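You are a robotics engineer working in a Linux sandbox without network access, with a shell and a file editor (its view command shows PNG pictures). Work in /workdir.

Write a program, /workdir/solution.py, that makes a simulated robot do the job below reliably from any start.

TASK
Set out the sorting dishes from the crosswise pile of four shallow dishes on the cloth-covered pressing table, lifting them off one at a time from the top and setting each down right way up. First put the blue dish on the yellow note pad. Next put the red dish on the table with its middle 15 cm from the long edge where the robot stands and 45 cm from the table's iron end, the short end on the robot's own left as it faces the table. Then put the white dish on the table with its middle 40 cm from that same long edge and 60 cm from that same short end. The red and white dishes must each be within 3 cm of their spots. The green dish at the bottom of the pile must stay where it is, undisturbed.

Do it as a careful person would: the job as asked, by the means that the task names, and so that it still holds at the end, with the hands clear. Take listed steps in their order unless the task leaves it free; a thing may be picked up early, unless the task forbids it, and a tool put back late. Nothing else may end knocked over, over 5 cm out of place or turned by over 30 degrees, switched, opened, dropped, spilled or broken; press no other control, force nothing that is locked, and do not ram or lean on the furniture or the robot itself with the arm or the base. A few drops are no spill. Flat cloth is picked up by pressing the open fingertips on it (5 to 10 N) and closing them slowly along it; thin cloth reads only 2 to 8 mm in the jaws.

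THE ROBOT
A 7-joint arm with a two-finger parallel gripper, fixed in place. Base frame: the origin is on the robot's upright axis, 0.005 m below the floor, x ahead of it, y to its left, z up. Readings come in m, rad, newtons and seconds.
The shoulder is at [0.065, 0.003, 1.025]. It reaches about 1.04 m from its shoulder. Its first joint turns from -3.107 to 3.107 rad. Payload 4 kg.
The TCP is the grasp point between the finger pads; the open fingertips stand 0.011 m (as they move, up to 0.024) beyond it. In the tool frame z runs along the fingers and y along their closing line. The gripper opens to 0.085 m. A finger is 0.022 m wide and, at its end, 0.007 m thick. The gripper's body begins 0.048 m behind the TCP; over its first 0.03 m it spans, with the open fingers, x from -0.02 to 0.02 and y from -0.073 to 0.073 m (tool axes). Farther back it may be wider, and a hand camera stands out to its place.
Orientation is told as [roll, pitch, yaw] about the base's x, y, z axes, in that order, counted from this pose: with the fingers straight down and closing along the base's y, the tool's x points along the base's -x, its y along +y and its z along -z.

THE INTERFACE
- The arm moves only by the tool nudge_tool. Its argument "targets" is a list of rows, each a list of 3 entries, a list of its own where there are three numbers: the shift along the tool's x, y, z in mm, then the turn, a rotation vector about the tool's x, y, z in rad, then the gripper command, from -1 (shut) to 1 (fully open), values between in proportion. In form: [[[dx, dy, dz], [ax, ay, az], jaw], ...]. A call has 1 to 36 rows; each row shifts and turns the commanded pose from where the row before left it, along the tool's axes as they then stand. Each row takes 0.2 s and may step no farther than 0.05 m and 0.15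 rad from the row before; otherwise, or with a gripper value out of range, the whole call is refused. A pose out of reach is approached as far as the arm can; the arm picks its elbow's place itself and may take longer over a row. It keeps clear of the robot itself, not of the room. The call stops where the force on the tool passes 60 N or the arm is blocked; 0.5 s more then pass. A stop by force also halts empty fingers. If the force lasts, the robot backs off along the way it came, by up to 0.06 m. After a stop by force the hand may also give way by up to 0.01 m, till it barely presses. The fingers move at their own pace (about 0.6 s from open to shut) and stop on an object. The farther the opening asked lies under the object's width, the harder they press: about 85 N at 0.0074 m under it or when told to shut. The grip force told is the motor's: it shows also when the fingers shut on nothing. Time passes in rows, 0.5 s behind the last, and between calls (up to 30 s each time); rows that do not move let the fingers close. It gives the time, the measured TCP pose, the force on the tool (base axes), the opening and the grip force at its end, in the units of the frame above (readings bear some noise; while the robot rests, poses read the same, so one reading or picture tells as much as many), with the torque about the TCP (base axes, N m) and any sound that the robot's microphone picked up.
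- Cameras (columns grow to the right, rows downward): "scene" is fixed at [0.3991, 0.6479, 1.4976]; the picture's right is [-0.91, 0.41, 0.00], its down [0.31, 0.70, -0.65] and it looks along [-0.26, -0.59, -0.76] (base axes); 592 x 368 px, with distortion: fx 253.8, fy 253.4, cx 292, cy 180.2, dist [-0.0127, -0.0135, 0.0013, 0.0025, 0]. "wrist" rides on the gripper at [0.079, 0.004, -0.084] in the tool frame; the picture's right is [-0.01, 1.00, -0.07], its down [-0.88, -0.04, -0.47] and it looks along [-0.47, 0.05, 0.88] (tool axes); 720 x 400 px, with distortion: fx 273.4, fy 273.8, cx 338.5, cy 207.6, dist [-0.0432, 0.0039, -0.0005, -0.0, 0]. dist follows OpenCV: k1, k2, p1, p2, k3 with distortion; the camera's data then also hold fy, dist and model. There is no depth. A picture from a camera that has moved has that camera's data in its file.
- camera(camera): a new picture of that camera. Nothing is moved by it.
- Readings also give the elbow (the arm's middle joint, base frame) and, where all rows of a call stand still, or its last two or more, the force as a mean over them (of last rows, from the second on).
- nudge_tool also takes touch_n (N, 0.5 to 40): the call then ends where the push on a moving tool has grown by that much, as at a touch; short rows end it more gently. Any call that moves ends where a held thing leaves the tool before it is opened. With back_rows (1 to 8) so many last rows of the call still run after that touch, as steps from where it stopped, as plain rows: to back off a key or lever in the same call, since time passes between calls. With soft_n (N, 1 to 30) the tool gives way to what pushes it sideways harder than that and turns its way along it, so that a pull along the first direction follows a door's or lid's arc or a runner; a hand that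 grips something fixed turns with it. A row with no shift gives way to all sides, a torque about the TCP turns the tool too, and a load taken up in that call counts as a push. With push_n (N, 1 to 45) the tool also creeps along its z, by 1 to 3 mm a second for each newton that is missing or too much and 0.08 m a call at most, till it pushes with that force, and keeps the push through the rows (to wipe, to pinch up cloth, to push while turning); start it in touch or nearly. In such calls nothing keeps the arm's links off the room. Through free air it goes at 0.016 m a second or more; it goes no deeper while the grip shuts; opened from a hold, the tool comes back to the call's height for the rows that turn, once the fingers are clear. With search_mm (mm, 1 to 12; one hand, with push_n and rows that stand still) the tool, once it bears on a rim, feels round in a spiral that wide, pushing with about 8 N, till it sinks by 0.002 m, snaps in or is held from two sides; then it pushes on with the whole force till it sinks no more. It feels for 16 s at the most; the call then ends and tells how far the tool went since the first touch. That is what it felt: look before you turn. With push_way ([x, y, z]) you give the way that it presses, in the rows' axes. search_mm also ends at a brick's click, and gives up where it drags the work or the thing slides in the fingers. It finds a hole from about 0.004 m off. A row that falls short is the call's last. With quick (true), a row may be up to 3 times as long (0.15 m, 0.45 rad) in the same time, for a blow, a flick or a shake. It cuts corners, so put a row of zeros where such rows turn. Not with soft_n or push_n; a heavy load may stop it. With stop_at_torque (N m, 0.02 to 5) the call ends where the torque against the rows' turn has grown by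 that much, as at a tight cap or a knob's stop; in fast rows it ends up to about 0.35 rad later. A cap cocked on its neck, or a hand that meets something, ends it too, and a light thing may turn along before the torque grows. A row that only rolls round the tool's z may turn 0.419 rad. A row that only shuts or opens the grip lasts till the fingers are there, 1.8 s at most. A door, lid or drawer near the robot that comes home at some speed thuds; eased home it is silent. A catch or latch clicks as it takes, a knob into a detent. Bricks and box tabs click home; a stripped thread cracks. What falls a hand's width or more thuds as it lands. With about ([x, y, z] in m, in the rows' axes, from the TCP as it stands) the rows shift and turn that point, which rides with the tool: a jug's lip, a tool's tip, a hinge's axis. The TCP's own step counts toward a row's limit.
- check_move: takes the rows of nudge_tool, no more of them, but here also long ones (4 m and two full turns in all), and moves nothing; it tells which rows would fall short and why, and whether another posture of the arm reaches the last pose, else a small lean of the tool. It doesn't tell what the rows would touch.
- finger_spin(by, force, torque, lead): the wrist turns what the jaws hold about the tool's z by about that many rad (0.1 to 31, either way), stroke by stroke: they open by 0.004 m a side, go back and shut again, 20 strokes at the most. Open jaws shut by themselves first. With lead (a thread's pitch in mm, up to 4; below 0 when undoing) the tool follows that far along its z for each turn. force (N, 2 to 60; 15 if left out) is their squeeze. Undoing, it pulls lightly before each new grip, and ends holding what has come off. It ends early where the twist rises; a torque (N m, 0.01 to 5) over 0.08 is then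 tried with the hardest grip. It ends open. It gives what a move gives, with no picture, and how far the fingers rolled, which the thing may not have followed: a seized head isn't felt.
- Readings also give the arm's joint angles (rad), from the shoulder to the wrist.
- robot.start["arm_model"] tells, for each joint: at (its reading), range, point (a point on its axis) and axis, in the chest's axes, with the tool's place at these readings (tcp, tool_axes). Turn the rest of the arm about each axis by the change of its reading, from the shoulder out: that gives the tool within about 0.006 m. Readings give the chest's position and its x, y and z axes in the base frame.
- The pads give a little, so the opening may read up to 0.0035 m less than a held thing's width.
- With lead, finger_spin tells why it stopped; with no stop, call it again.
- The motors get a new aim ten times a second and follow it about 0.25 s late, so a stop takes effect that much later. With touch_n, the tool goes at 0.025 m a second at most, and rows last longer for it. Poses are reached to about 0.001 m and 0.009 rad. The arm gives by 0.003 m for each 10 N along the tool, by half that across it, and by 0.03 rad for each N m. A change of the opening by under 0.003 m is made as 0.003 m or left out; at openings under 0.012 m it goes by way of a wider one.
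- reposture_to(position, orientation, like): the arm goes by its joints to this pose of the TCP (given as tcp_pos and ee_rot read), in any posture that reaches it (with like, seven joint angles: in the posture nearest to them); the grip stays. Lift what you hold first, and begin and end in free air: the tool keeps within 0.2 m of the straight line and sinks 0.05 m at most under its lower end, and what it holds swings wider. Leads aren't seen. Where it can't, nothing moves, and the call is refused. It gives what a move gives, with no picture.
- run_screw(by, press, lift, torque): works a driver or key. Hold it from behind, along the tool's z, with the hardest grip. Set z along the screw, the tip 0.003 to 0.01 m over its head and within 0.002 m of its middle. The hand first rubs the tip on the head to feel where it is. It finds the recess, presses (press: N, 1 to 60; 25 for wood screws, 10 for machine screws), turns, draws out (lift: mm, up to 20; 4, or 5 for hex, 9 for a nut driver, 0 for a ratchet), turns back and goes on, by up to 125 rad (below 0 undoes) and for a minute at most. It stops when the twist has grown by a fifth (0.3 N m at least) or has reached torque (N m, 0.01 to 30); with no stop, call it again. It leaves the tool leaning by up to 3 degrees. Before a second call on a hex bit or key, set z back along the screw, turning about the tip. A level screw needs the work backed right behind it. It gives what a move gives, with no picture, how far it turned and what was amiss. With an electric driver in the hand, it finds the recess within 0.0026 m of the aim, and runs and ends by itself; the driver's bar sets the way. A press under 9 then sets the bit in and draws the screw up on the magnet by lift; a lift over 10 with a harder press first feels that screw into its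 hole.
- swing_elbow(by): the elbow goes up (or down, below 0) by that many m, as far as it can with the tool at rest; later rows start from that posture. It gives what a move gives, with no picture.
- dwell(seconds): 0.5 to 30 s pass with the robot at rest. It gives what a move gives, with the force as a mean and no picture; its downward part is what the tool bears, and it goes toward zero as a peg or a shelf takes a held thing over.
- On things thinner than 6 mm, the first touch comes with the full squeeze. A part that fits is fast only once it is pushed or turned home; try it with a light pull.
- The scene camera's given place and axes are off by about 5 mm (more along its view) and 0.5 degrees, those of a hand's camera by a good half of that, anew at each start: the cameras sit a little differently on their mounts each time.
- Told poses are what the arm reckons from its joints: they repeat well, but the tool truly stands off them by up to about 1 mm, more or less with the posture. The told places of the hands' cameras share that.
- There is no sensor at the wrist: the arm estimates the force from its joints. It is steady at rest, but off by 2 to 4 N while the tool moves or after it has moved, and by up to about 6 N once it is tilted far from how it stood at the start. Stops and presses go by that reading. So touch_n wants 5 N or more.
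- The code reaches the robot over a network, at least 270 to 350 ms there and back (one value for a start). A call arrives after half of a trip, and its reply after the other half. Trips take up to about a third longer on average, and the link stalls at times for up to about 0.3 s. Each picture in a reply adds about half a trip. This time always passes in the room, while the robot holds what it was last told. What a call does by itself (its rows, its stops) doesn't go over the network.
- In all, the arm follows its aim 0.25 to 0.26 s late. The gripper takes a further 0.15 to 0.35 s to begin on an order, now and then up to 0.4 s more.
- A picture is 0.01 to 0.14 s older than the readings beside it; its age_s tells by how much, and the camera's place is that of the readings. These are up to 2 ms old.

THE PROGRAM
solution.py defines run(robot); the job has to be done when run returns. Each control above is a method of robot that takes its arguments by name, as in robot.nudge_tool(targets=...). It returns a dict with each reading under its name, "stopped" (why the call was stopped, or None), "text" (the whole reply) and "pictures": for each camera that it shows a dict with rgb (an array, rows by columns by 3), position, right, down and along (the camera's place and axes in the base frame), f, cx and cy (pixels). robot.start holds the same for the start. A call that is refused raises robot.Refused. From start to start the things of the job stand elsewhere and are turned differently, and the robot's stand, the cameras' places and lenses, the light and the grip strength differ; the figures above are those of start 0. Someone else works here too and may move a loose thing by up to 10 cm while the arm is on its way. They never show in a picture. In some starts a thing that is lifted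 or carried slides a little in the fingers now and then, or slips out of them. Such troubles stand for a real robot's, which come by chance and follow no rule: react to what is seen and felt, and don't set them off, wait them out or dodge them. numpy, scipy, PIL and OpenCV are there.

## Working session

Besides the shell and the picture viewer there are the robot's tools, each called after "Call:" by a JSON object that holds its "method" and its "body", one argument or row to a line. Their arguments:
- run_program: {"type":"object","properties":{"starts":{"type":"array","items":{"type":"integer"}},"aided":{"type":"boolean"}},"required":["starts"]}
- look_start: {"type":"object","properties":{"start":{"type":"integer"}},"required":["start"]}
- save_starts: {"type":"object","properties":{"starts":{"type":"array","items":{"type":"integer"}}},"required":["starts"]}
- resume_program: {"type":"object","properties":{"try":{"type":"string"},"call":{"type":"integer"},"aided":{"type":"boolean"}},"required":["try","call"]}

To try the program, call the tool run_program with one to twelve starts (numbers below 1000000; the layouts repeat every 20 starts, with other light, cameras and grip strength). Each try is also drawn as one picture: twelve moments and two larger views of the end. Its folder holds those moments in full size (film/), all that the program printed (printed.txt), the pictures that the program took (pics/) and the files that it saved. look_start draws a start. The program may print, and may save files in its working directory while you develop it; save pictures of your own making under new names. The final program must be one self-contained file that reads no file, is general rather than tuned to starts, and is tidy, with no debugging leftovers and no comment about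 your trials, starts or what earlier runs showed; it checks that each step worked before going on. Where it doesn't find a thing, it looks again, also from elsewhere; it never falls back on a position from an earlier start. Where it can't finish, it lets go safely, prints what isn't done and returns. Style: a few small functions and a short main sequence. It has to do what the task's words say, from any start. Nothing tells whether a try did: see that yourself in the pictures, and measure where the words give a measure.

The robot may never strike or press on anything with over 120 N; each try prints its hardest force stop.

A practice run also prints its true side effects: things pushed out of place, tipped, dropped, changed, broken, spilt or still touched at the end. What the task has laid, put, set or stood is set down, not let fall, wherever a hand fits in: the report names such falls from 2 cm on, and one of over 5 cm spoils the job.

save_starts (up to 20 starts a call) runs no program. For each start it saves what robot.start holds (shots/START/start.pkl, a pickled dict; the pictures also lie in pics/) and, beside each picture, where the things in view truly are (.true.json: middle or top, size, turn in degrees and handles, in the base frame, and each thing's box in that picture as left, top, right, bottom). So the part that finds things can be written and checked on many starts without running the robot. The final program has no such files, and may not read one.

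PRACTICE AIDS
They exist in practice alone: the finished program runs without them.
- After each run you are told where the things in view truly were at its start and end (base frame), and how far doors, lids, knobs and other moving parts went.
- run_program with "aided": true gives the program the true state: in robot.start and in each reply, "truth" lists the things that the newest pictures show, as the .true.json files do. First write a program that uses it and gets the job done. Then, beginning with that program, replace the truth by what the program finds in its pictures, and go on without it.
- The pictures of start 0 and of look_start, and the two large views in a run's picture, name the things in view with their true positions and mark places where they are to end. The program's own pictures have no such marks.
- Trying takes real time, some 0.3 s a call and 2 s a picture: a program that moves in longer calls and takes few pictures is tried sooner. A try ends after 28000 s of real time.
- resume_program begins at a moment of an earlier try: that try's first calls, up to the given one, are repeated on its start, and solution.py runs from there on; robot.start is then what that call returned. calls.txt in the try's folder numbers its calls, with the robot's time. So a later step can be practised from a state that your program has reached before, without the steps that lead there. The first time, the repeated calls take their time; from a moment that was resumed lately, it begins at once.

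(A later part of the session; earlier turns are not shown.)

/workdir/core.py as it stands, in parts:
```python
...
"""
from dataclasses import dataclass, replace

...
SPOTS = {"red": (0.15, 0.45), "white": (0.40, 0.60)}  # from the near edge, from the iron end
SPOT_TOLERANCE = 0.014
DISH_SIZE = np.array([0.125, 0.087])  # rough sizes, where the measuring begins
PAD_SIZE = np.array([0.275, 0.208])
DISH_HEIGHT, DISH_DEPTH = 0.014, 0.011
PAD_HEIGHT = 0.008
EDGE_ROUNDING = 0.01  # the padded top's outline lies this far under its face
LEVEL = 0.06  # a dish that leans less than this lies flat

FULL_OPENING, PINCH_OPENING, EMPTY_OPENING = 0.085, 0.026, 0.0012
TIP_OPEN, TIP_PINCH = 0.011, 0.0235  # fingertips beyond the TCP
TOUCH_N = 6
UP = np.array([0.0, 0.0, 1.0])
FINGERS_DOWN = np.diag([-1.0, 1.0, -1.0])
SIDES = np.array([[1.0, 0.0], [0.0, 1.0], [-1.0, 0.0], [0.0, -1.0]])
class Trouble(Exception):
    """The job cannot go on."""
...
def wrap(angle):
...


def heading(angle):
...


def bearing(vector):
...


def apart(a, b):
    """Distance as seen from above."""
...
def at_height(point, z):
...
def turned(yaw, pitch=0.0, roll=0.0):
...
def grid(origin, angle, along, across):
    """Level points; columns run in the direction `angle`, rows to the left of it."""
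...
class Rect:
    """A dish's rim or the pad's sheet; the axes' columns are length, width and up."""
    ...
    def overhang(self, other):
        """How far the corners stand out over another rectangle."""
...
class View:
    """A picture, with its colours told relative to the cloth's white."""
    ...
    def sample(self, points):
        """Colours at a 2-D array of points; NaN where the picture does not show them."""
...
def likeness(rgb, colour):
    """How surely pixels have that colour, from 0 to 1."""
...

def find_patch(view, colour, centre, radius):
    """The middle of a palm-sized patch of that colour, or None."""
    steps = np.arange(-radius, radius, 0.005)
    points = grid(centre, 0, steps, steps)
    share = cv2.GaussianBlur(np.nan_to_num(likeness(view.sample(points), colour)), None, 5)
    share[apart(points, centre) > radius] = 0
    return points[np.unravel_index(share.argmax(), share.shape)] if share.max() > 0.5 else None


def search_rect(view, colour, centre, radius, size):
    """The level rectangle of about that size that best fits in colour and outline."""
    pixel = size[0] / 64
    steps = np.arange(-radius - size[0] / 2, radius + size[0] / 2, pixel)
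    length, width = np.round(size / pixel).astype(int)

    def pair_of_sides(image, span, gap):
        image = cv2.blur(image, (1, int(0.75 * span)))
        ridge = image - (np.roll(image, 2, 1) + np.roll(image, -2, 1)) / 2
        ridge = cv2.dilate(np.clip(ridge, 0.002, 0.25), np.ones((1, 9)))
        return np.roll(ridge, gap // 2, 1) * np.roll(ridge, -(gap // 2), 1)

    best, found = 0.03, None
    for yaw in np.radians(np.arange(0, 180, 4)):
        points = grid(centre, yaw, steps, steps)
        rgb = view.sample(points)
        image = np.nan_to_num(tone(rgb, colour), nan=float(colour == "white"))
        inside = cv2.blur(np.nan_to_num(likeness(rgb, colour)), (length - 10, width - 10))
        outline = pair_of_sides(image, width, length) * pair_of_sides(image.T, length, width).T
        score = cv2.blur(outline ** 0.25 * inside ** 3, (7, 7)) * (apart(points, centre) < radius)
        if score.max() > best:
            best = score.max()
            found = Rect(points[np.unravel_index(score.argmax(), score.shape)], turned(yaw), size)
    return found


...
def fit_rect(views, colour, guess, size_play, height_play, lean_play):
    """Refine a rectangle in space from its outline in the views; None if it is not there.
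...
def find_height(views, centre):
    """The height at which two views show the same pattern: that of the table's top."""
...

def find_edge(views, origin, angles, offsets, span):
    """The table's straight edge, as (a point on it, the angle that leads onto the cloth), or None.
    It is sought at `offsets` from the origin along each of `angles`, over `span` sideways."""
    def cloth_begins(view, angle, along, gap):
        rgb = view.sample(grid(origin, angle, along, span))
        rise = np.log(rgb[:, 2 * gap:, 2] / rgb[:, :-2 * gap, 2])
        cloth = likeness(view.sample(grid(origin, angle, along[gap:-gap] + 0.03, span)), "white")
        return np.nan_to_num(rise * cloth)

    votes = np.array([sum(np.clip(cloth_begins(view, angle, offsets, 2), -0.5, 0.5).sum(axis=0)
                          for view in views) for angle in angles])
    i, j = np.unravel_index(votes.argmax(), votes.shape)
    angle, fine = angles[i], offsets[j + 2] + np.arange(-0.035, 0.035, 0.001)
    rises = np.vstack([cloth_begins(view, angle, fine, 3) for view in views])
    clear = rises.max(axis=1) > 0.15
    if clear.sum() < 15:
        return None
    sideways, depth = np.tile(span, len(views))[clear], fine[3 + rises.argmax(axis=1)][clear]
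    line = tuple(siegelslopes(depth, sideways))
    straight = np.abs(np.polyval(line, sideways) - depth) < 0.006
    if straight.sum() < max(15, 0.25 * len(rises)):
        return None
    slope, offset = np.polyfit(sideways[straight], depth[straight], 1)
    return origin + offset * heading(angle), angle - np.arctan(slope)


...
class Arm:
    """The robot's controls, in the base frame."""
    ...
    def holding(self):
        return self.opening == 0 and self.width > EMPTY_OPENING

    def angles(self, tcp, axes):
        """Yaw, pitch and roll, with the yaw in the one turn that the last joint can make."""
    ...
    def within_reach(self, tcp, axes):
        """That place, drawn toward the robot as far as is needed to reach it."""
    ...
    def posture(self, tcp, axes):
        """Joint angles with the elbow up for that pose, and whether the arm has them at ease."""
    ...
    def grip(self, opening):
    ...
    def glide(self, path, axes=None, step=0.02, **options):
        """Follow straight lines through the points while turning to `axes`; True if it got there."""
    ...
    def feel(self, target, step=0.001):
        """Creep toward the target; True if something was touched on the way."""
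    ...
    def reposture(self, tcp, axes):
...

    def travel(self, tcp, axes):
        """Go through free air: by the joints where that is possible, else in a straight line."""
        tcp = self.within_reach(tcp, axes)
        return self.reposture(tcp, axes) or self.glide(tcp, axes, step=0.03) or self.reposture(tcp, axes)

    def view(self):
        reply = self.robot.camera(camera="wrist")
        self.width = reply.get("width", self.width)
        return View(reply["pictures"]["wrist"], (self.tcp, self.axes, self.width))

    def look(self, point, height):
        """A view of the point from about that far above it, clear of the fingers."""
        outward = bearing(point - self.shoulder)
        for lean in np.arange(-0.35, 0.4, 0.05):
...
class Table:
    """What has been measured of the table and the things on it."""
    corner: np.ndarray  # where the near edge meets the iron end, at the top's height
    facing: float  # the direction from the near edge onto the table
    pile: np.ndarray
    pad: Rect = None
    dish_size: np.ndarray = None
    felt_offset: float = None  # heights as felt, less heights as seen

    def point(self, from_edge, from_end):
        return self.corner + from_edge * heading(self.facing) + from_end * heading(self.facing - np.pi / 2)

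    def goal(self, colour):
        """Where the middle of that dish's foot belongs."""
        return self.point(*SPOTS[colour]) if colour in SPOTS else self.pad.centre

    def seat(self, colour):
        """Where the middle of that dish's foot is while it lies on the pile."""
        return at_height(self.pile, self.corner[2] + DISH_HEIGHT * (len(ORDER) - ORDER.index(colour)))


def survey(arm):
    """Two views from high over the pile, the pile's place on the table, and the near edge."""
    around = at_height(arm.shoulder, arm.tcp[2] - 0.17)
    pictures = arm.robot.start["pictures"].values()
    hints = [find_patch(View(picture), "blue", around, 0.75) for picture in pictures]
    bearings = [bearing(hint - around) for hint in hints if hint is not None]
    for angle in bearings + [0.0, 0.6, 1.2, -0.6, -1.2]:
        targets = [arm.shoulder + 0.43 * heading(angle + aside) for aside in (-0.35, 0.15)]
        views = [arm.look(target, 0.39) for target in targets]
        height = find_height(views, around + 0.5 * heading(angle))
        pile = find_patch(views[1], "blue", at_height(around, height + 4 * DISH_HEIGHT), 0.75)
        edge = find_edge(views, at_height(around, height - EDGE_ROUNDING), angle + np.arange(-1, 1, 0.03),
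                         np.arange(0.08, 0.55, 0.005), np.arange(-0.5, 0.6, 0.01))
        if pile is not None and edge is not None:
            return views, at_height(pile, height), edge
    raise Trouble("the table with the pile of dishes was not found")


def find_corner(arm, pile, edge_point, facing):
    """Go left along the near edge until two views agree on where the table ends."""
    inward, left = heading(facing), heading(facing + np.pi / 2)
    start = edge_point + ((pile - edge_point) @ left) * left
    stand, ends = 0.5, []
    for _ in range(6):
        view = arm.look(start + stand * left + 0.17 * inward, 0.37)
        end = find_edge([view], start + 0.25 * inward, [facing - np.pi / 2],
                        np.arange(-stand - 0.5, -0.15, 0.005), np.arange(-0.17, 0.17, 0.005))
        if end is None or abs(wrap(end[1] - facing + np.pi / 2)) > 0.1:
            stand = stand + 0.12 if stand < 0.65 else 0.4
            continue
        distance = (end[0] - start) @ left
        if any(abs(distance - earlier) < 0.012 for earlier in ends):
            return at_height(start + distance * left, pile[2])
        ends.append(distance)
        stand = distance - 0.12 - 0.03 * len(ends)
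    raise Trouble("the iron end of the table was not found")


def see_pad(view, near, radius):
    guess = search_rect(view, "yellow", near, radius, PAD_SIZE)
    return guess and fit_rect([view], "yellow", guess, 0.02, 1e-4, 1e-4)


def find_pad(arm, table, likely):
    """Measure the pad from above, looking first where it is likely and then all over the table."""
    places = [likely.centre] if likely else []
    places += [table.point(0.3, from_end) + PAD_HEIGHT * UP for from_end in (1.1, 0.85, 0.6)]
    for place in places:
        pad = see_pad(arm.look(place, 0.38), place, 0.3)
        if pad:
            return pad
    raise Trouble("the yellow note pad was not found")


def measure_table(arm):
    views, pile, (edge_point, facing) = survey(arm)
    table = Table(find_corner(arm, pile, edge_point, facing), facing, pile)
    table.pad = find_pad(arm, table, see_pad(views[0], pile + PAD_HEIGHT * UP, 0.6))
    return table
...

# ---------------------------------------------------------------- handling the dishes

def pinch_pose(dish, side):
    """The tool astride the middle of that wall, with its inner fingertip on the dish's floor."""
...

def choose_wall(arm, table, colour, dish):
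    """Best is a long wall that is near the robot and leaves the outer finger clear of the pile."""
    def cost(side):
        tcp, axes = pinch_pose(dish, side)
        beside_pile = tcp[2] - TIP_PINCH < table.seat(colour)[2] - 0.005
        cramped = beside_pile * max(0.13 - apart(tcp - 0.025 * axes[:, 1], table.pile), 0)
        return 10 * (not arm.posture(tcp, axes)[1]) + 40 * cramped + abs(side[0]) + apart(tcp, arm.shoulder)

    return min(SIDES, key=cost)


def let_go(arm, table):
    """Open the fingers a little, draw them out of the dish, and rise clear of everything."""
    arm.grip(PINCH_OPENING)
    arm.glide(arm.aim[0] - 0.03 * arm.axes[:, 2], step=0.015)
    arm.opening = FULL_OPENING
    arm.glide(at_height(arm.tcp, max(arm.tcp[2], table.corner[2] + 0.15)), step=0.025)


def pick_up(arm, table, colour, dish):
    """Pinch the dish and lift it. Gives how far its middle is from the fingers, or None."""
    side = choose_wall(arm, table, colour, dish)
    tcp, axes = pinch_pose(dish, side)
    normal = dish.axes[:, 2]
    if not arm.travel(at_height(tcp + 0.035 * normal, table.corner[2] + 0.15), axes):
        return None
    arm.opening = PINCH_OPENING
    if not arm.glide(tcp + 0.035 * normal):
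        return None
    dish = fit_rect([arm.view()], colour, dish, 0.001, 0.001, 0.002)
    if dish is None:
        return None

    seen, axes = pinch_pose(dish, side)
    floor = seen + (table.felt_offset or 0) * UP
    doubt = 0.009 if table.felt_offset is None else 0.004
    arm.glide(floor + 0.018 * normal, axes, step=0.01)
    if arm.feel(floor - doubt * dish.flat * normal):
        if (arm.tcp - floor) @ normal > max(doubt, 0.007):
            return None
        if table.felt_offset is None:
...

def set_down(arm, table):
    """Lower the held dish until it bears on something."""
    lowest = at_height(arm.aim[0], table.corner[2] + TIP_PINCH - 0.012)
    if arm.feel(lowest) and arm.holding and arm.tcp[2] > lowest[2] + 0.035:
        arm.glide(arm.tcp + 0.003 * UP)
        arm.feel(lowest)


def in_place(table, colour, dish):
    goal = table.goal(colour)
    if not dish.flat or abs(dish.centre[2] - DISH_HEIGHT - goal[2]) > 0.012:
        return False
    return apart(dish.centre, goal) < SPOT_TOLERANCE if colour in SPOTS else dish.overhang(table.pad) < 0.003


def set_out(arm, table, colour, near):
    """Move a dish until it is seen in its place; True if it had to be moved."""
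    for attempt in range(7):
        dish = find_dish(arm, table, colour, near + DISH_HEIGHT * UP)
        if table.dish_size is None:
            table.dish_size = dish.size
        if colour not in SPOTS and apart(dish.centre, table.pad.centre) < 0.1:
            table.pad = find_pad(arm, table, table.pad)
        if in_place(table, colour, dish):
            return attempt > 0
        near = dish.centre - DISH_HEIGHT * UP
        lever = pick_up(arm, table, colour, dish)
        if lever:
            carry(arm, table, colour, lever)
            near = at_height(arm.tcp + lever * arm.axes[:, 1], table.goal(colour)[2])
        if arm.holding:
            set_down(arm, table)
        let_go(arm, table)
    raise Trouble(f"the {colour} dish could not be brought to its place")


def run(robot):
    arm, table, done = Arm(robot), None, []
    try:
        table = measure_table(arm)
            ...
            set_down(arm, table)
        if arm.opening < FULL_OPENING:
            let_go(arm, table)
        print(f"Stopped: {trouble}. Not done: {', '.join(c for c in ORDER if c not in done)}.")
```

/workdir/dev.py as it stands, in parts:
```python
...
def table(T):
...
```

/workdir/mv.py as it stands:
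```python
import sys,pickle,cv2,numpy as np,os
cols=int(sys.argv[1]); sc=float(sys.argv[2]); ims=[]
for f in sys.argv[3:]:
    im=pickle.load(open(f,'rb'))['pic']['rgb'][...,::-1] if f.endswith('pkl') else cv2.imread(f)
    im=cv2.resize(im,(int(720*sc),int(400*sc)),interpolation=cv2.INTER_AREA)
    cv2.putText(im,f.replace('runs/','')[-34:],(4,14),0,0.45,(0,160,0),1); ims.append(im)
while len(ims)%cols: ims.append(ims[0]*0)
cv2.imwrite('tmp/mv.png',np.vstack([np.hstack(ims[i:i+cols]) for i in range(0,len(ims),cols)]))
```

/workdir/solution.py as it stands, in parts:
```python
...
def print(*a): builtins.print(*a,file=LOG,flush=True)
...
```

```bash
cd /workdir; python3 - <<'E'
s=open('core.py').read()
def rep(a,b):
    global s
    assert s.count(a)==1,a
    s=s.replace(a,b)
rep('''    if clear.sum() < 15:''','''    if clear.sum() < 25:''')
rep('''max(15, 0.25 * len(rises))''','''max(25, 0.6 * clear.sum())''')
a=s.index('def survey(arm):'); b=s.index('def find_corner')
s=s[:a]+'''def find_pile(arm):
    """The top dish of the pile, the table's height, and a wide view of the table."""
    around = at_height(arm.shoulder, arm.tcp[2] - 0.17)
    pictures = arm.robot.start["pictures"].values()
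    hints = [find_patch(View(picture), "blue", around, 0.75) for picture in pictures]
    bearings = [bearing(hint - around) for hint in hints if hint is not None]
    for angle in bearings + [0.0, 0.6, 1.2, -0.6, -1.2]:
        views = [arm.look(arm.shoulder + 0.47 * heading(angle + aside), 0.39) for aside in (-0.4, 0.1)]
        height = find_height(views, around + 0.5 * heading(angle))
        patch = find_patch(views[1], "blue", at_height(around, height + PILE_HEIGHT), 0.75)
        top = None if patch is None else see_dish(arm, "blue", patch, DISH_SIZE, 0.01)
        if top:
            under_pile = top.centre[2] - PILE_HEIGHT
            return top, under_pile if abs(under_pile - height) < 0.022 else height, views[0]
    raise Trouble("the pile of dishes was not found")


def find_near_edge(arm, pile):
    """The long edge between the robot and the pile."""
    origin, toward = at_height(arm.shoulder, pile[2] - EDGE_ROUNDING), bearing(pile - arm.shoulder)
    for distance, aside in ((0.3, 0.05), (0.26, -0.15), (0.38, 0.2)):
        view = arm.look(origin + distance * heading(toward + aside), 0.38)
        edge = find_edge(view, origin, toward + np.arange(-1, 1, 0.03),
                         np.arange(0.08, apart(pile, origin), 0.005), np.arange(-0.5, 0.5, 0.01))
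        if edge:
            return edge
    raise Trouble("the near edge of the table was not found")


'''+s[b:]
rep("DISH_HEIGHT, DISH_DEPTH = 0.014, 0.011\n","DISH_HEIGHT, DISH_DEPTH = 0.014, 0.011\nPILE_HEIGHT = 4 * DISH_HEIGHT\n")
a=s.index('def find_edge('); b=s.index('    line = tuple(siegel')
s=s[:a]+'''def find_edge(view, origin, angles, offsets, span):
    """The table's straight edge, as (a point on it, the angle that leads onto the cloth), or None.
    It is sought at `offsets` from the origin along each of `angles`, over `span` sideways."""
    def cloth_begins(angle, along, gap):
        blue = view.sample(grid(origin, angle, along, span))[..., 2]
        cloth = likeness(view.sample(grid(origin, angle, along[gap:-gap] + 0.03, span)), "white")
        return np.nan_to_num(np.log(blue[:, 2 * gap:] / blue[:, :-2 * gap]) * cloth)

    votes = np.array([np.clip(cloth_begins(angle, offsets, 2), -0.5, 0.5).sum(axis=0) for angle in angles])
    i, j = np.unravel_index(votes.argmax(), votes.shape)
    angle, fine = angles[i], offsets[j + 2] + np.arange(-0.035, 0.035, 0.001)
    rises = cloth_begins(angle, fine, 3)
    clear = rises.max(axis=1) > 0.15
    if clear.sum() < 25:
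        return None
    sideways, depth = span[clear], fine[3 + rises.argmax(axis=1)][clear]
'''+s[b:]
rep("find_edge([view], start","find_edge(view, start")
a=s.index('def find_pad('); b=s.index('# ---------------------------------------------------------------- handling')
s=s[:a]+'''def find_pad(arm, table):
    """Measure the pad from above, first where it was last seen and then all along the table."""
    places = [table.pad.centre] if table.pad else []
    places += [table.point(0.3, from_end) + PAD_HEIGHT * UP for from_end in (1.1, 0.85, 0.6)]
    for place in places:
        pad = see_pad(arm.look(place, 0.38), place, 0.3)
        if pad:
            return pad
    raise Trouble("the yellow note pad was not found")


def measure_table(arm):
    top, height, wide_view = find_pile(arm)
    pile = at_height(top.centre, height)
    edge_point, facing = find_near_edge(arm, pile)
    corner = find_corner(arm, pile, edge_point, facing)
    return Table(corner, facing, pile, top.size, see_pad(wide_view, pile + PAD_HEIGHT * UP, 0.6))


def see_dish(arm, colour, near, size, size_play):
    """Measure a dish's rim from two close views; None if it is not about there."""
    aside = 0.05 * heading(bearing(near - arm.shoulder) + np.pi / 2)
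    views = [arm.look(near + way * aside, 0.24) for way in (1, -1)]
    for view in views[::-1]:
        for drop in (0, 0.025, -0.025):
            guess = search_rect(view, colour, near - drop * UP, 0.16, size)
            dish = guess and fit_rect(views, colour, guess, size_play, 0.03, 0.1)
            if dish and dish.flat:
                level = Rect(dish.centre, turned(bearing(dish.axes[:, 0])), size)
                dish = fit_rect(views, colour, level, size_play, 0.03, 1e-4)
            if dish and np.abs(dish.size - size).max() < 0.004 + 1.5 * size_play:
                return dish
    return None


def find_dish(arm, table, colour, near):
    """Measure a dish; where it is not at `near`, seek it from higher up."""
    dish = see_dish(arm, colour, near, table.dish_size, 0.002)
    for place in (near, table.seat(colour), table.goal(colour), table.point(0.3, 0.7)):
        if dish is None:
            place = at_height(place, table.corner[2] + 2 * DISH_HEIGHT)
            guess = search_rect(arm.look(place, 0.36), colour, place, 0.35, table.dish_size)
            dish = guess and see_dish(arm, colour, guess.centre, table.dish_size, 0.002)
    if dish is None:
        raise Trouble(f"the {colour} dish was not found")
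    return dish


'''+s[b:]
rep('''    pad: Rect = None
    dish_size: np.ndarray = None
''','''    dish_size: np.ndarray
    pad: Rect
''')
rep("import dataclass, replace","import dataclass")
rep('''        dish = find_dish(arm, table, colour, near + DISH_HEIGHT * UP)
        if table.dish_size is None:
            table.dish_size = dish.size
        if colour not in SPOTS and apart(dish.centre, table.pad.centre) < 0.1:
            table.pad = find_pad(arm, table, table.pad)
''','''        if colour not in SPOTS:
            table.pad = find_pad(arm, table)
        dish = find_dish(arm, table, colour, near + DISH_HEIGHT * UP)
''')
rep("doubt = 0.009 if","doubt = 0.013 if")
open('core.py','w').write(s)
E
cat > suffix.py <<'E'


# ---- development logging
import pickle, builtins
np.set_printoptions(precision=4, suppress=True, linewidth=220)
_LOG = open('log.txt', 'w'); _n = [0]; _notes = []
def _log(*a): builtins.print(*a, file=_LOG, flush=True)
def _short(r):
    if isinstance(r, Rect): return f'Rect {r.centre} yaw {np.degrees(bearing(r.axes[:,0])):.1f} tilt {np.degrees(np.arccos(min(1,r.axes[2,2]))):.1f} {r.size}'
    if isinstance(r, tuple): return ' ; '.join(_short(x) for x in r)
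    if isinstance(r, Table): return f'Table {r.corner} {np.degrees(r.facing):.2f} red {r.goal("red")} white {r.goal("white")}'
    return str(r)[:100]
def _wrapf(name):
    f = globals()[name]
    def g(*a, **k):
        r = f(*a, **k); c = [x for x in a if isinstance(x, str)]; _log('##', name, c, _short(r))
        if (r is None or r is False) and name in ('see_dish', 'see_pad', 'find_edge', 'pick_up', 'carry'): _notes.append(name + ''.join(c))
        return r
    globals()[name] = g
for _x in 'find_patch search_rect fit_rect find_height find_edge see_dish see_pad measure_table pick_up carry in_place choose_wall'.split(): _wrapf(_x)
_view = Arm.view
def _v(self):
    v = _view(self); _n[0] += 1
    pickle.dump(dict(pic=v.picture, hand=v.hand), open(f'v{_n[0]:02d}.pkl', 'wb')); _log('view', _n[0]); return v
Arm.view = _v
class _R:
    def __init__(s, r): s._r = r; s.start = r.start; s.Refused = r.Refused
    def __getattr__(s, name):
        def g(**k):
            try: r = getattr(s._r, name)(**k)
            except s.Refused as e: _log(name, 'REFUSED', e, k); _notes.append('refused'); raise
            if name != 'camera':
                _log(name[:6], len(k.get('targets', [])), 't', r['t'], r['tcp_pos'], r['ee_rot'], 'w', r['width'], 'q', r['joint angles'], r['stopped'])
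                if r['stopped'] and 'as was asked' not in r['stopped']: _notes.append(r['stopped'][:90])
            return r
        return g
_run = run
def run(robot):
    _run(_R(robot)); print(_notes)
E
cat core.py suffix.py > solution.py; python3 -c "import ast;ast.parse(open('solution.py').read())"
```

```text
(no output)
```

Call:
{"method": "run_program", "body": {
  "starts": [0,3,22,24]
}}

```text
start 0: the program ran to its end; ended at 238 s after 115 calls; force stops 0; side effects: none; picture: runs/006_start0/film.png
truly, at the start (base frame, m): button shell dish middle [0.397, 0.313, 0.999], turned 141.0 degrees; yellow note pad middle [0.734, 0.031, 0.954], turned 52.0 degrees; snap dish middle [0.397, 0.313, 0.985], turned 51.0 degrees; pressing table top top [0.414, 0.524, 0.95], turned 51.0 degrees; eyelet dish middle [0.397, 0.313, 0.971], turned 141.0 degrees; button dish middle [0.397, 0.313, 0.957], turned 51.0 degrees
truly, at the end (base frame, m): button shell dish middle [0.744, 0.034, 0.966], turned 93.0 degrees; yellow note pad middle [0.734, 0.031, 0.954], turned 52.0 degrees; snap dish middle [0.139, 0.496, 0.957], turned -9.0 degrees; pressing table top top [0.414, 0.524, 0.95], turned 51.0 degrees; eyelet dish middle [0.413, 0.593, 0.957], turned 150.0 degrees; pearl button middle [0.356, 0.295, 0.956], turned 51.0 degrees; pearl button middle [0.381, 0.326, 0.956], turned 51.0 degrees; pearl button middle [0.406, 0.357, 0.956], turned 51.0 degrees; button dish middle [0.397, 0.313, 0.957], turned 51.0 degrees; pearl button middle [0.387, 0.269, 0.956], turned 51.0 degrees; pearl button middle [0.412, 0.3, 0.956], turned 51.0 degrees; pearl button middle [0.437, 0.331, 0.956], turned 51.0 degrees
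The blue, red and white dishes are in their places.
['find_edge', 'stopped in row 17: the held thing left the tool; the commanded pose is now the measured on', 'carryred']

start 3: the program ran to its end; ended at 218 s after 109 calls; force stops 0; side effects: none; picture: runs/006_start3/film.png
truly, at the start (base frame, m): button shell dish middle [0.363, 0.293, 0.993], turned 141.0 degrees; yellow note pad middle [0.699, 0.225, 0.95], turned 112.0 degrees; snap dish middle [0.363, 0.293, 0.98], turned 51.0 degrees; pressing table top top [0.381, 0.505, 0.946], turned 51.0 degrees; eyelet dish middle [0.363, 0.293, 0.966], turned 141.0 degrees; button dish middle [0.363, 0.293, 0.953], turned 51.0 degrees
truly, at the end (base frame, m): button shell dish middle [0.701, 0.232, 0.96], turned 110.0 degrees; yellow note pad middle [0.699, 0.225, 0.95], turned 112.0 degrees; snap dish middle [0.099, 0.48, 0.953], turned 51.0 degrees; pressing table top top [0.381, 0.505, 0.946], turned 51.0 degrees; eyelet dish middle [0.38, 0.579, 0.953], turned 151.0 degrees; pearl button middle [0.323, 0.275, 0.951], turned 51.0 degrees; pearl button middle [0.348, 0.306, 0.951], turned 51.0 degrees; pearl button middle [0.373, 0.337, 0.951], turned 51.0 degrees; button dish middle [0.363, 0.293, 0.953], turned 51.0 degrees; pearl button middle [0.354, 0.25, 0.951], turned 51.0 degrees; pearl button middle [0.379, 0.281, 0.951], turned 51.0 degrees; pearl button middle [0.404, 0.312, 0.951], turned 51.0 degrees
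truly, parts that move: table iron steam key slides from 0 (shut) to 4 (open) mm: -0 at the start, -0 to -0 on the way, -0 at the end
The blue, red and white dishes are in their places.
['refused', 'refused', 'find_edge', 'refused', 'refused', 'find_edge', 'refused', 'refused', 'find_edge', 'find_edge', 'refused', 'refused']

start 22: the program ran to its end; ended at 188 s after 96 calls; force stops 0; side effects: none; picture: runs/006_start22/film.png
truly, at the start (base frame, m): button shell dish middle [0.398, 0.246, 1.0], turned 129.0 degrees; yellow note pad middle [0.622, 0.081, 0.956], turned 118.0 degrees; snap dish middle [0.398, 0.246, 0.986], turned 39.0 degrees; pressing table top top [0.459, 0.449, 0.952], turned 39.0 degrees; eyelet dish middle [0.398, 0.246, 0.972], turned 129.0 degrees; pearl button middle [0.354, 0.236, 0.957], turned 39.0 degrees; button dish middle [0.398, 0.246, 0.959], turned 39.0 degrees
truly, at the end (base frame, m): button shell dish middle [0.619, 0.087, 0.966], turned 99.0 degrees; yellow note pad middle [0.622, 0.081, 0.956], turned 118.0 degrees; snap dish middle [0.178, 0.479, 0.959], turned 39.0 degrees; pressing table top top [0.459, 0.449, 0.952], turned 39.0 degrees; eyelet dish middle [0.471, 0.52, 0.959], turned 142.0 degrees; pearl button middle [0.354, 0.236, 0.957], turned 39.0 degrees; pearl button middle [0.385, 0.261, 0.957], turned 39.0 degrees; pearl button middle [0.417, 0.286, 0.957], turned 39.0 degrees; button dish middle [0.398, 0.246, 0.959], turned 39.0 degrees; pearl button middle [0.379, 0.205, 0.957], turned 39.0 degrees; pearl button middle [0.41, 0.23, 0.957], turned 39.0 degrees; pearl button middle [0.442, 0.255, 0.957], turned 39.0 degrees
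The blue, red and white dishes are in their places.
['find_edge']

start 24: the program ran to its end; ended at 203 s after 96 calls; force stops 0; side effects: none; picture: runs/006_start24/film.png
truly, at the start (base frame, m): button shell dish middle [0.373, 0.232, 1.0], turned 130.0 degrees; yellow note pad middle [0.732, 0.065, 0.954], turned -31.0 degrees; snap dish middle [0.373, 0.232, 0.986], turned 40.0 degrees; pressing table top top [0.431, 0.436, 0.95], turned 40.0 degrees; eyelet dish middle [0.373, 0.232, 0.972], turned 130.0 degrees; button dish middle [0.373, 0.232, 0.957], turned 40.0 degrees
truly, at the end (base frame, m): button shell dish middle [0.746, 0.055, 0.966], turned 95.0 degrees; yellow note pad middle [0.732, 0.065, 0.954], turned -31.0 degrees; snap dish middle [0.153, 0.457, 0.957], turned 40.0 degrees; pressing table top top [0.431, 0.436, 0.95], turned 40.0 degrees; eyelet dish middle [0.444, 0.503, 0.957], turned 143.0 degrees; pearl button middle [0.36, 0.248, 0.956], turned 40.0 degrees; pearl button middle [0.329, 0.222, 0.956], turned 40.0 degrees; pearl button middle [0.391, 0.273, 0.956], turned 40.0 degrees; button dish middle [0.373, 0.232, 0.957], turned 40.0 degrees; pearl button middle [0.385, 0.217, 0.956], turned 40.0 degrees; pearl button middle [0.355, 0.191, 0.956], turned 40.0 degrees; pearl button middle [0.416, 0.242, 0.956], turned 40.0 degrees
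The blue, red and white dishes are in their places.
['find_edge', 'see_pad', 'refused', 'refused']
```

```bash
cd /workdir; sed -n '/see_dish/,/measure_table/p' runs/006_start3/log.txt | sed '/measure_table/q' | cut -c1-170 | grep -v REFUSED; grep -A12 'held thing left' runs/006_start0/log.txt | cut -c1-150; grep -B3 'see_pad.*None' runs/006_start24/log.txt|cut -c1-150; python3 mv.py 3 0.6 runs/006_start3/v0[5-9].pkl runs/006_start3/v1[01].pkl runs/006_start22/v06.pkl runs/006_start24/v01.pkl
```

```text
## see_dish ['blue'] Rect [0.367  0.2962 0.9978] yaw 140.8 tilt 0.0 [0.1332 0.0847]
repost 0 t 17.3 [0.2516, 0.2086, 1.2234] [0.0, 0.046, -2.325] w 0.0852 q [0.763, -0.077, -0.052, 1.361, -0.005, 1.81, 0.002] None
view 5
## find_edge [] [0.2205 0.1931 0.9318] ; 0.8876848220502197
nudge_ 15 t 24.4 [0.1476, 0.3409, 1.2164] [0.002, 0.106, -1.977] w 0.0852 q [3.077, -0.143, 1.555, 1.309, 0.183, 1.731, -0.311] None
view 6
## find_edge [] None
nudge_ 12 t 26.9 [0.1437, 0.3451, 1.2169] [-0.005, 0.119, -1.971] w 0.0852 q [3.074, -0.147, 1.536, 1.311, 0.185, 1.717, -0.319] None
view 7
## find_edge [] None
nudge_ 15 t 29.5 [0.137, 0.3521, 1.2189] [-0.009, 0.138, -1.953] w 0.0852 q [3.082, -0.134, 1.541, 1.309, 0.173, 1.7, -0.309] None
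view 8
## find_edge [] None
repost 0 t 37.4 [0.0526, 0.5144, 1.2098] [-0.004, 0.092, -1.562] w 0.0852 q [1.574, 0.483, -0.016, 0.693, 0.005, 1.873, -0.007] None
view 9
## find_edge [] None
nudge_ 4 t 40.2 [-0.0314, 0.563, 1.2021] [0.004, 0.188, -1.415] w 0.0852 q [1.714, 0.564, -0.054, 0.595, 0.038, 1.794, -0.019] None
view 10
## find_edge [] [-0.184   0.8446  0.9318] ; -0.6795631325404299
nudge_ 3 t 42.7 [-0.0989, 0.6031, 1.1978] [0.004, 0.291, -1.321] w 0.0852 q [1.78, 0.641, -0.178, 0.506, 0.138, 1.709, -0.049] None
view 11
## find_edge [] [-0.1838  0.8444  0.9318] ; -0.681771657472231
## search_rect ['yellow'] Rect [0.6994 0.2376 0.9498] yaw 112.0 tilt 0.0 [0.275 0.208]
## fit_rect ['yellow'] Rect [0.7027 0.2379 0.9498] yaw 111.6 tilt 0.0 [0.2648 0.2012]
## see_pad [] Rect [0.7027 0.2379 0.9498] yaw 111.6 tilt 0.0 [0.2648 0.2012]
## measure_table [] Table [-0.3416  0.6505  0.9418] 50.86 red [0.1022 0.4828 0.9418] white [0.3763 0.582  0.9418]
nudge_ 17 t 114.8 [0.1054, 0.5242, 1.001] [-0.003, 0.0, -2.263] w 0.0 q [1.398, 0.559, -0.145, 1.25, 0.075, 1.337, -0.661] stopped in row 17: the held
## carry ['red'] False
nudge_ 1 t 116.2 [0.1055, 0.5242, 1.0011] [-0.005, 0.0, -2.263] w 0.0259 q [1.396, 0.557, -0.147, 1.251, 0.075, 1.335, -0.66] None
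nudge_ 2 t 117.3 [0.1056, 0.5243, 1.0311] [-0.005, 0.0, -2.263] w 0.0259 q [1.398, 0.541, -0.148, 1.18, 0.073, 1.421, -0.656] None
nudge_ 3 t 119.2 [0.1059, 0.5244, 1.0938] [-0.007, 0.002, -2.266] w 0.0852 q [1.403, 0.531, -0.15, 0.998, 0.072, 1.611, -0.653] None
repost 0 t 122.0 [0.0828, 0.4745, 1.1036] [0.002, 0.143, -1.63] w 0.0852 q [1.487, 0.283, -0.051, 1.349, 0.019, 1.367, -0.024] None
view 19
repost 0 t 124.7 [0.1746, 0.4604, 1.1035] [0.0, 0.141, -1.824] w 0.0852 q [1.337, 0.281, 0.016, 1.351, -0.003, 1.367, -0.003] None
view 20
## search_rect ['red'] Rect [0.1602 0.4875 0.9577] yaw 52.0 tilt 0.0 [0.1312 0.0856]
## fit_rect ['red'] Rect [0.1592 0.4836 0.9574] yaw 50.1 tilt 1.1 [0.132  0.0868]
## fit_rect ['red'] Rect [0.1594 0.4835 0.9572] yaw 50.1 tilt 0.0 [0.1323 0.0871]
## see_dish ['red'] Rect [0.1594 0.4835 0.9572] yaw 50.1 tilt 0.0 [0.1323 0.0871]
view 8
## find_edge [] [-0.0572  0.8664  0.9441] ; -0.8719101526628275
## search_rect ['yellow'] None
## see_pad [] None
```

View /workdir/tmp/mv.png

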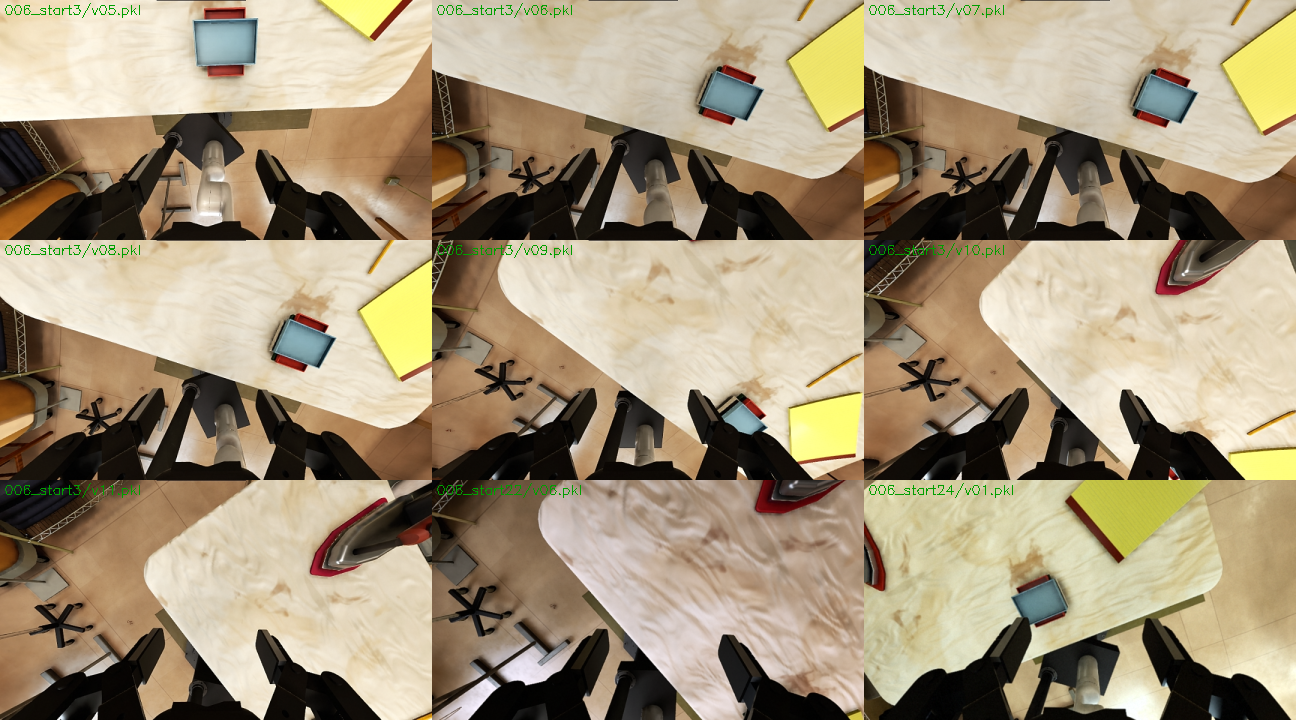

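```bash
cd /workdir; python3 - <<'E'
s=open('core.py').read()
def rep(a,b):
    global s
    assert s.count(a)==1,a
    s=s.replace(a,b)
def between(a,b,new):
    global s
    i=s.index(a); j=s.index(b,i); s=s[:i]+new+s[j:]
between('    def travel(','    def view(','''    def travel(self, tcp, axes):
        """Go through free air by the joints; failing that, stretch the arm out first, so that
        its elbow comes away from the robot's mast, and go on by the joints or in a line."""
        tcp = self.within_reach(tcp, axes)
        if self.reposture(tcp, axes):
            return True
        outward = bearing(self.tcp - self.shoulder)
        hand = turned(outward - np.pi, 0.2) @ FINGERS_DOWN
        stretched = at_height(self.shoulder + 0.56 * heading(outward), self.tcp[2])
        self.reposture(self.within_reach(stretched, hand), hand)
        return self.reposture(tcp, axes) or self.glide(tcp, axes, step=0.03)

''')
between('def find_pile(','    around =','''def find_pile(arm):
    """The top dish of the pile, the table's height, and a wide view of the table."""
''')
between('def find_corner(','def see_dish(','''def find_corner(arm, pile, edge_point, facing):
    """Look left along the near edge until two views agree on where the table ends."""
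    inward, left = heading(facing), heading(facing + np.pi / 2)
    start = edge_point + ((pile - edge_point) @ left) * left
    ends = []
    for count, guess in enumerate((0.65, 0.8, 0.5, 0.95, 0.35, 0.72, 0.58)):
        stand = ends[-1] - 0.02 * count if ends else guess
        view = arm.look(start + stand * left + (0.21 - 0.04 * (count % 2)) * inward, 0.37)
        end = find_edge(view, start + 0.25 * inward, [facing - np.pi / 2],
                        np.arange(-stand - 0.4, -0.15, 0.005), np.arange(-0.17, 0.17, 0.005))
        if end and abs(wrap(end[1] - facing + np.pi / 2)) < 0.1:
            ends.append((end[0] - start) @ left)
            if any(abs(ends[-1] - earlier) < 0.012 for earlier in ends[:-1]):
                return at_height(start + ends[-1] * left, pile[2])
    raise Trouble("the iron end of the table was not found")


def find_pad(arm, table, near):
    """Measure the pad from above; where it is not at `near`, look all along the table."""
    places = [table.point(0.3, from_end) + PAD_HEIGHT * UP for from_end in (1.1, 0.85, 0.6)]
    for place in places if near is None else [near] + places:
        for _ in range(2):
            view = arm.look(place, 0.38)
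            guess = search_rect(view, "yellow", place, 0.3, PAD_SIZE)
            if guess is None:
                break
            pad = fit_rect([view], "yellow", guess, 0.02, 1e-4, 1e-4)
            if pad and apart(pad.centre, place) < 0.1 and np.abs(pad.size / PAD_SIZE - 1).max() < 0.2:
                return pad
            place = guess.centre
    raise Trouble("the yellow note pad was not found")


def measure_table(arm):
    top, height, wide_view = find_pile(arm)
    pile = at_height(top.centre, height)
    edge_point, facing = find_near_edge(arm, pile)
    table = Table(find_corner(arm, pile, edge_point, facing), facing, pile, top.size)
    table.pad = find_pad(arm, table, find_patch(wide_view, "yellow", pile + PAD_HEIGHT * UP, 0.6, PAD_SIZE))
    return table


''')
rep("    pad: Rect\n","    pad: Rect = None\n")
between('def find_patch(','def search_rect(','''def find_patch(view, colour, centre, radius, size):
    """The middle of a patch of that colour and roughly that size, or None."""
    steps = np.arange(-radius, radius, size[1] / 18)
    points = grid(centre, 0, steps, steps)
    share = cv2.GaussianBlur(np.nan_to_num(likeness(view.sample(points), colour)), None, 5)
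    share[apart(points, centre) > radius] = 0
    return points[np.unravel_index(share.argmax(), share.shape)] if share.max() > 0.45 else None


''')
rep('"blue", around, 0.75)','"blue", around, 0.75, DISH_SIZE)')
rep('height + PILE_HEIGHT), 0.75)','height + PILE_HEIGHT), 0.75, DISH_SIZE)')
between('def choose_wall(','def let_go(','''def choose_wall(arm, table, colour, dish, misses):
    """Best is a long wall on the robot's side that leaves the outer finger and the camera
    clear of the table and the pile. After a miss, the next best has its turn."""
    def cost(side):
        tcp, axes = pinch_pose(dish, side)
        joints, at_ease = arm.posture(tcp, axes)
        tip, lens = tcp + axes @ [0, -0.02, TIP_PINCH], tcp + axes @ arm.lens
        in_pile = min(table.seat(colour)[2] - tip[2], 0.1 - apart(tip, table.pile))
        in_table = table.corner[2] - min(tip[2], lens[2] - 0.06)
        beyond_reach = apart(tcp, arm.within_reach(tcp, axes))
        return (10 * (not at_ease) + 300 * max(in_pile, in_table, beyond_reach) + abs(side[0])
                + 0.5 * (joints[1] < 0) + apart(tcp, arm.shoulder))

    best, second = sorted(SIDES, key=cost)[:2]
    return second if misses % 2 and cost(second) < 4 else best


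''')
between('def pick_up(','def set_down(','''def pick_up(arm, table, colour, dish, side):
    """Pinch that wall, down at the dish's floor, and lift it; True if the dish is held."""
    tcp, axes = pinch_pose(dish, side)
    normal, offset = dish.axes[:, 2], (table.felt_offset or 0) * UP
    over_wall = tcp + offset + 0.035 * normal
    if not arm.travel(at_height(over_wall, table.corner[2] + FREE_AIR), axes):
        return False
    arm.opening = PINCH_OPENING
    dish = arm.glide(over_wall) and fit_rect([arm.view()], colour, dish, 0.001, 0.001, 0.002)
    if not dish:
        return False

    seen, axes = pinch_pose(dish, side)
    floor = seen + offset
    doubt = 0.013 if table.felt_offset is None else 0.004
    if not arm.glide(floor + 0.018 * normal, axes, step=0.01):
        return False
    touched = arm.feel(floor - doubt * dish.flat * normal)
    if touched:
        early = (arm.tcp - floor) @ normal
        if early > max(doubt, 0.007):
            return False
        floor = floor + early * normal
    arm.glide(floor + 0.001 * normal, axes)
    arm.grip(0)
    if not arm.holding or arm.width > THICKEST_WALL:
        return False
    if touched and table.felt_offset is None:
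        table.felt_offset = floor[2] - seen[2]
    arm.glide(arm.aim[0] + 0.016 * UP, step=0.006)
    return arm.holding


def carry(arm, table, colour, lever):
    """Bring the held dish level over its goal, low above the table but clear of the pile.
    `lever` is how far its middle is from the fingers. For a far goal it is turned outward."""
    hang = TIP_PINCH + DISH_HEIGHT - DISH_DEPTH + (table.felt_offset or 0)
    middle = table.goal(colour) + (hang + 0.025) * UP
    axes = level = turned(bearing(arm.axes[:, 1]) - np.pi / 2) @ FINGERS_DOWN
    outward = bearing(middle - arm.shoulder)
    if apart(middle - lever * level[:, 1], arm.shoulder) > 0.6 or level[:, 0] @ heading(outward) < -0.8:
        axes = turned(outward - np.pi / 2) @ FINGERS_DOWN
    path = np.linspace(arm.aim[0], middle - lever * axes[:, 1], 30)
    past_pile = np.maximum(apart(path, table.pile) - 0.15 - lever, 0)
    path[:, 2] = np.maximum(middle[2], table.seat(colour)[2] + hang + 0.017 - 0.8 * past_pile)
    if path[0, 2] > arm.tcp[2] + 0.005 or arm.axes[2, 2] > -np.cos(LEVEL):
        raised = at_height(path[0], max(path[0, 2], arm.tcp[2]))
        if arm.glide(raised, step=0.01):
            arm.glide(raised, level)
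    if arm.holding and not arm.glide(path[1:], axes):
        free_air = table.corner[2] + FREE_AIR
        if arm.holding and arm.glide(at_height(arm.tcp, free_air)) and arm.travel(at_height(path[-1], free_air), axes):
            arm.glide(path[-1])


''')
rep("FULL_OPENING, PINCH_OPENING, EMPTY_OPENING = 0.085, 0.026, 0.0012\n","FULL_OPENING, PINCH_OPENING = 0.085, 0.026\nTHINNEST_WALL, THICKEST_WALL = 0.0012, 0.008  # as the shut fingers read it\nFREE_AIR = 0.15  # over the table\n")
rep("self.width > EMPTY_OPENING","self.width > THINNEST_WALL")
between('def set_out(','def run(','''def set_out(arm, table, colour, near):
    """Move a dish, whose foot is about at `near`, until it has been set down and is seen in its place."""
    misses, slipped = 0, False
    for _ in range(8):
        dish = find_dish(arm, table, colour, near + DISH_HEIGHT * UP)
        near = dish.centre - DISH_HEIGHT * UP
        if dish.flat and abs(near[2] - table.seat(colour)[2]) < DISH_HEIGHT / 3:
            table.pile = at_height(near, table.corner[2])
        elif not slipped and in_place(arm, table, colour, dish):
            return
        side = choose_wall(arm, table, colour, dish, misses)
        if pick_up(arm, table, colour, dish, side):
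            lever = np.abs(side) @ dish.size / 2
            carry(arm, table, colour, lever)
            set_down(arm, table)
            near = at_height(arm.tcp + lever * arm.axes[:, 1], table.goal(colour)[2])
            misses, slipped = 0, not arm.holding
        else:
            misses += 1
        let_go(arm, table)
    raise Trouble(f"the {colour} dish could not be brought to its place")


''')
between('def set_down(','def set_out(','''def set_down(arm, table):
    """Lower a held dish until it bears on something. A touch well over the table is tried twice."""
    lowest = at_height(arm.aim[0], table.corner[2] + (table.felt_offset or 0) + TIP_PINCH - 0.012)
    if arm.holding and arm.feel(lowest) and arm.holding and arm.tcp[2] > lowest[2] + 0.028:
        arm.glide(arm.tcp + 0.003 * UP)
        arm.feel(lowest)


def in_place(arm, table, colour, dish):
    """Whether the dish lies flat at its spot, or wholly on the pad as that lies now."""
    if colour in SPOTS:
        there = apart(dish.centre, table.goal(colour)) < SPOT_TOLERANCE
    else:
        table.pad = find_pad(arm, table, table.pad.centre)
        there = dish.overhang(table.pad) < 0.003
    return there and dish.flat and abs(dish.centre[2] - DISH_HEIGHT - table.goal(colour)[2]) < 0.012


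''')
rep('''        if arm.holding:
            set_down(arm, table)
        if arm.opening < FULL_OPENING:
''','''        if arm.opening < FULL_OPENING:
            set_down(arm, table)
''')
open('core.py','w').write(s)
E
sed -i "s/'pick_up', 'carry')/'pick_up', 'in_place')/; s/see_dish see_pad/see_dish find_pad/" suffix.py
cat > drop.py <<'E'

_carry = carry; _dropped = set()
def carry(arm, table, colour, lever):
    if colour in _dropped: return _carry(arm, table, colour, lever)
    _dropped.add(colour)
    rng = np.random.default_rng(int(abs(arm.robot.start['pictures']['wrist']['f']) * 10) + len(_dropped))
    d = rng.uniform(0.04, 0.125); way = heading(bearing(table.goal(colour) - table.pile))
    arm.glide(arm.aim[0] + d * way, turned(-0.2 * (colour == 'blue')) @ arm.aim[1])
    arm.grip(0.02); arm.glide(arm.aim[0] + 0.05 * UP); arm.grip(0)
    _notes.append(f'DROP {colour} {d:.3f}')
_sd = see_dish
def see_dish(*a):
    r = _sd(*a)
    if r and not r.flat: _notes.append('tilt %.0f' % np.degrees(np.arccos(r.axes[2, 2])))
    return r
_v0 = Arm.view
def _v1(self):
    r = self.robot.camera(camera="wrist"); v = View(r["pictures"]["wrist"], (self.tcp, self.axes, self.width)); _n[0] += 1
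    T = r.get('truth') or []
    T = T['things'] if isinstance(T, dict) else T
    pickle.dump(dict(pic=v.picture, hand=v.hand, T={t['name']: t for t in T}), open(f'v{_n[0]:02d}.pkl', 'wb'))
    _log('view', _n[0], [(t['name'][:8], t['centre'], t['yaw'], t['tilt']) for t in T if 'dish' in t['name']]); return v
Arm.view = _v1
E
cat core.py suffix.py drop.py > solution.py; python3 -c "import solution"
```

```text
(no output)
```

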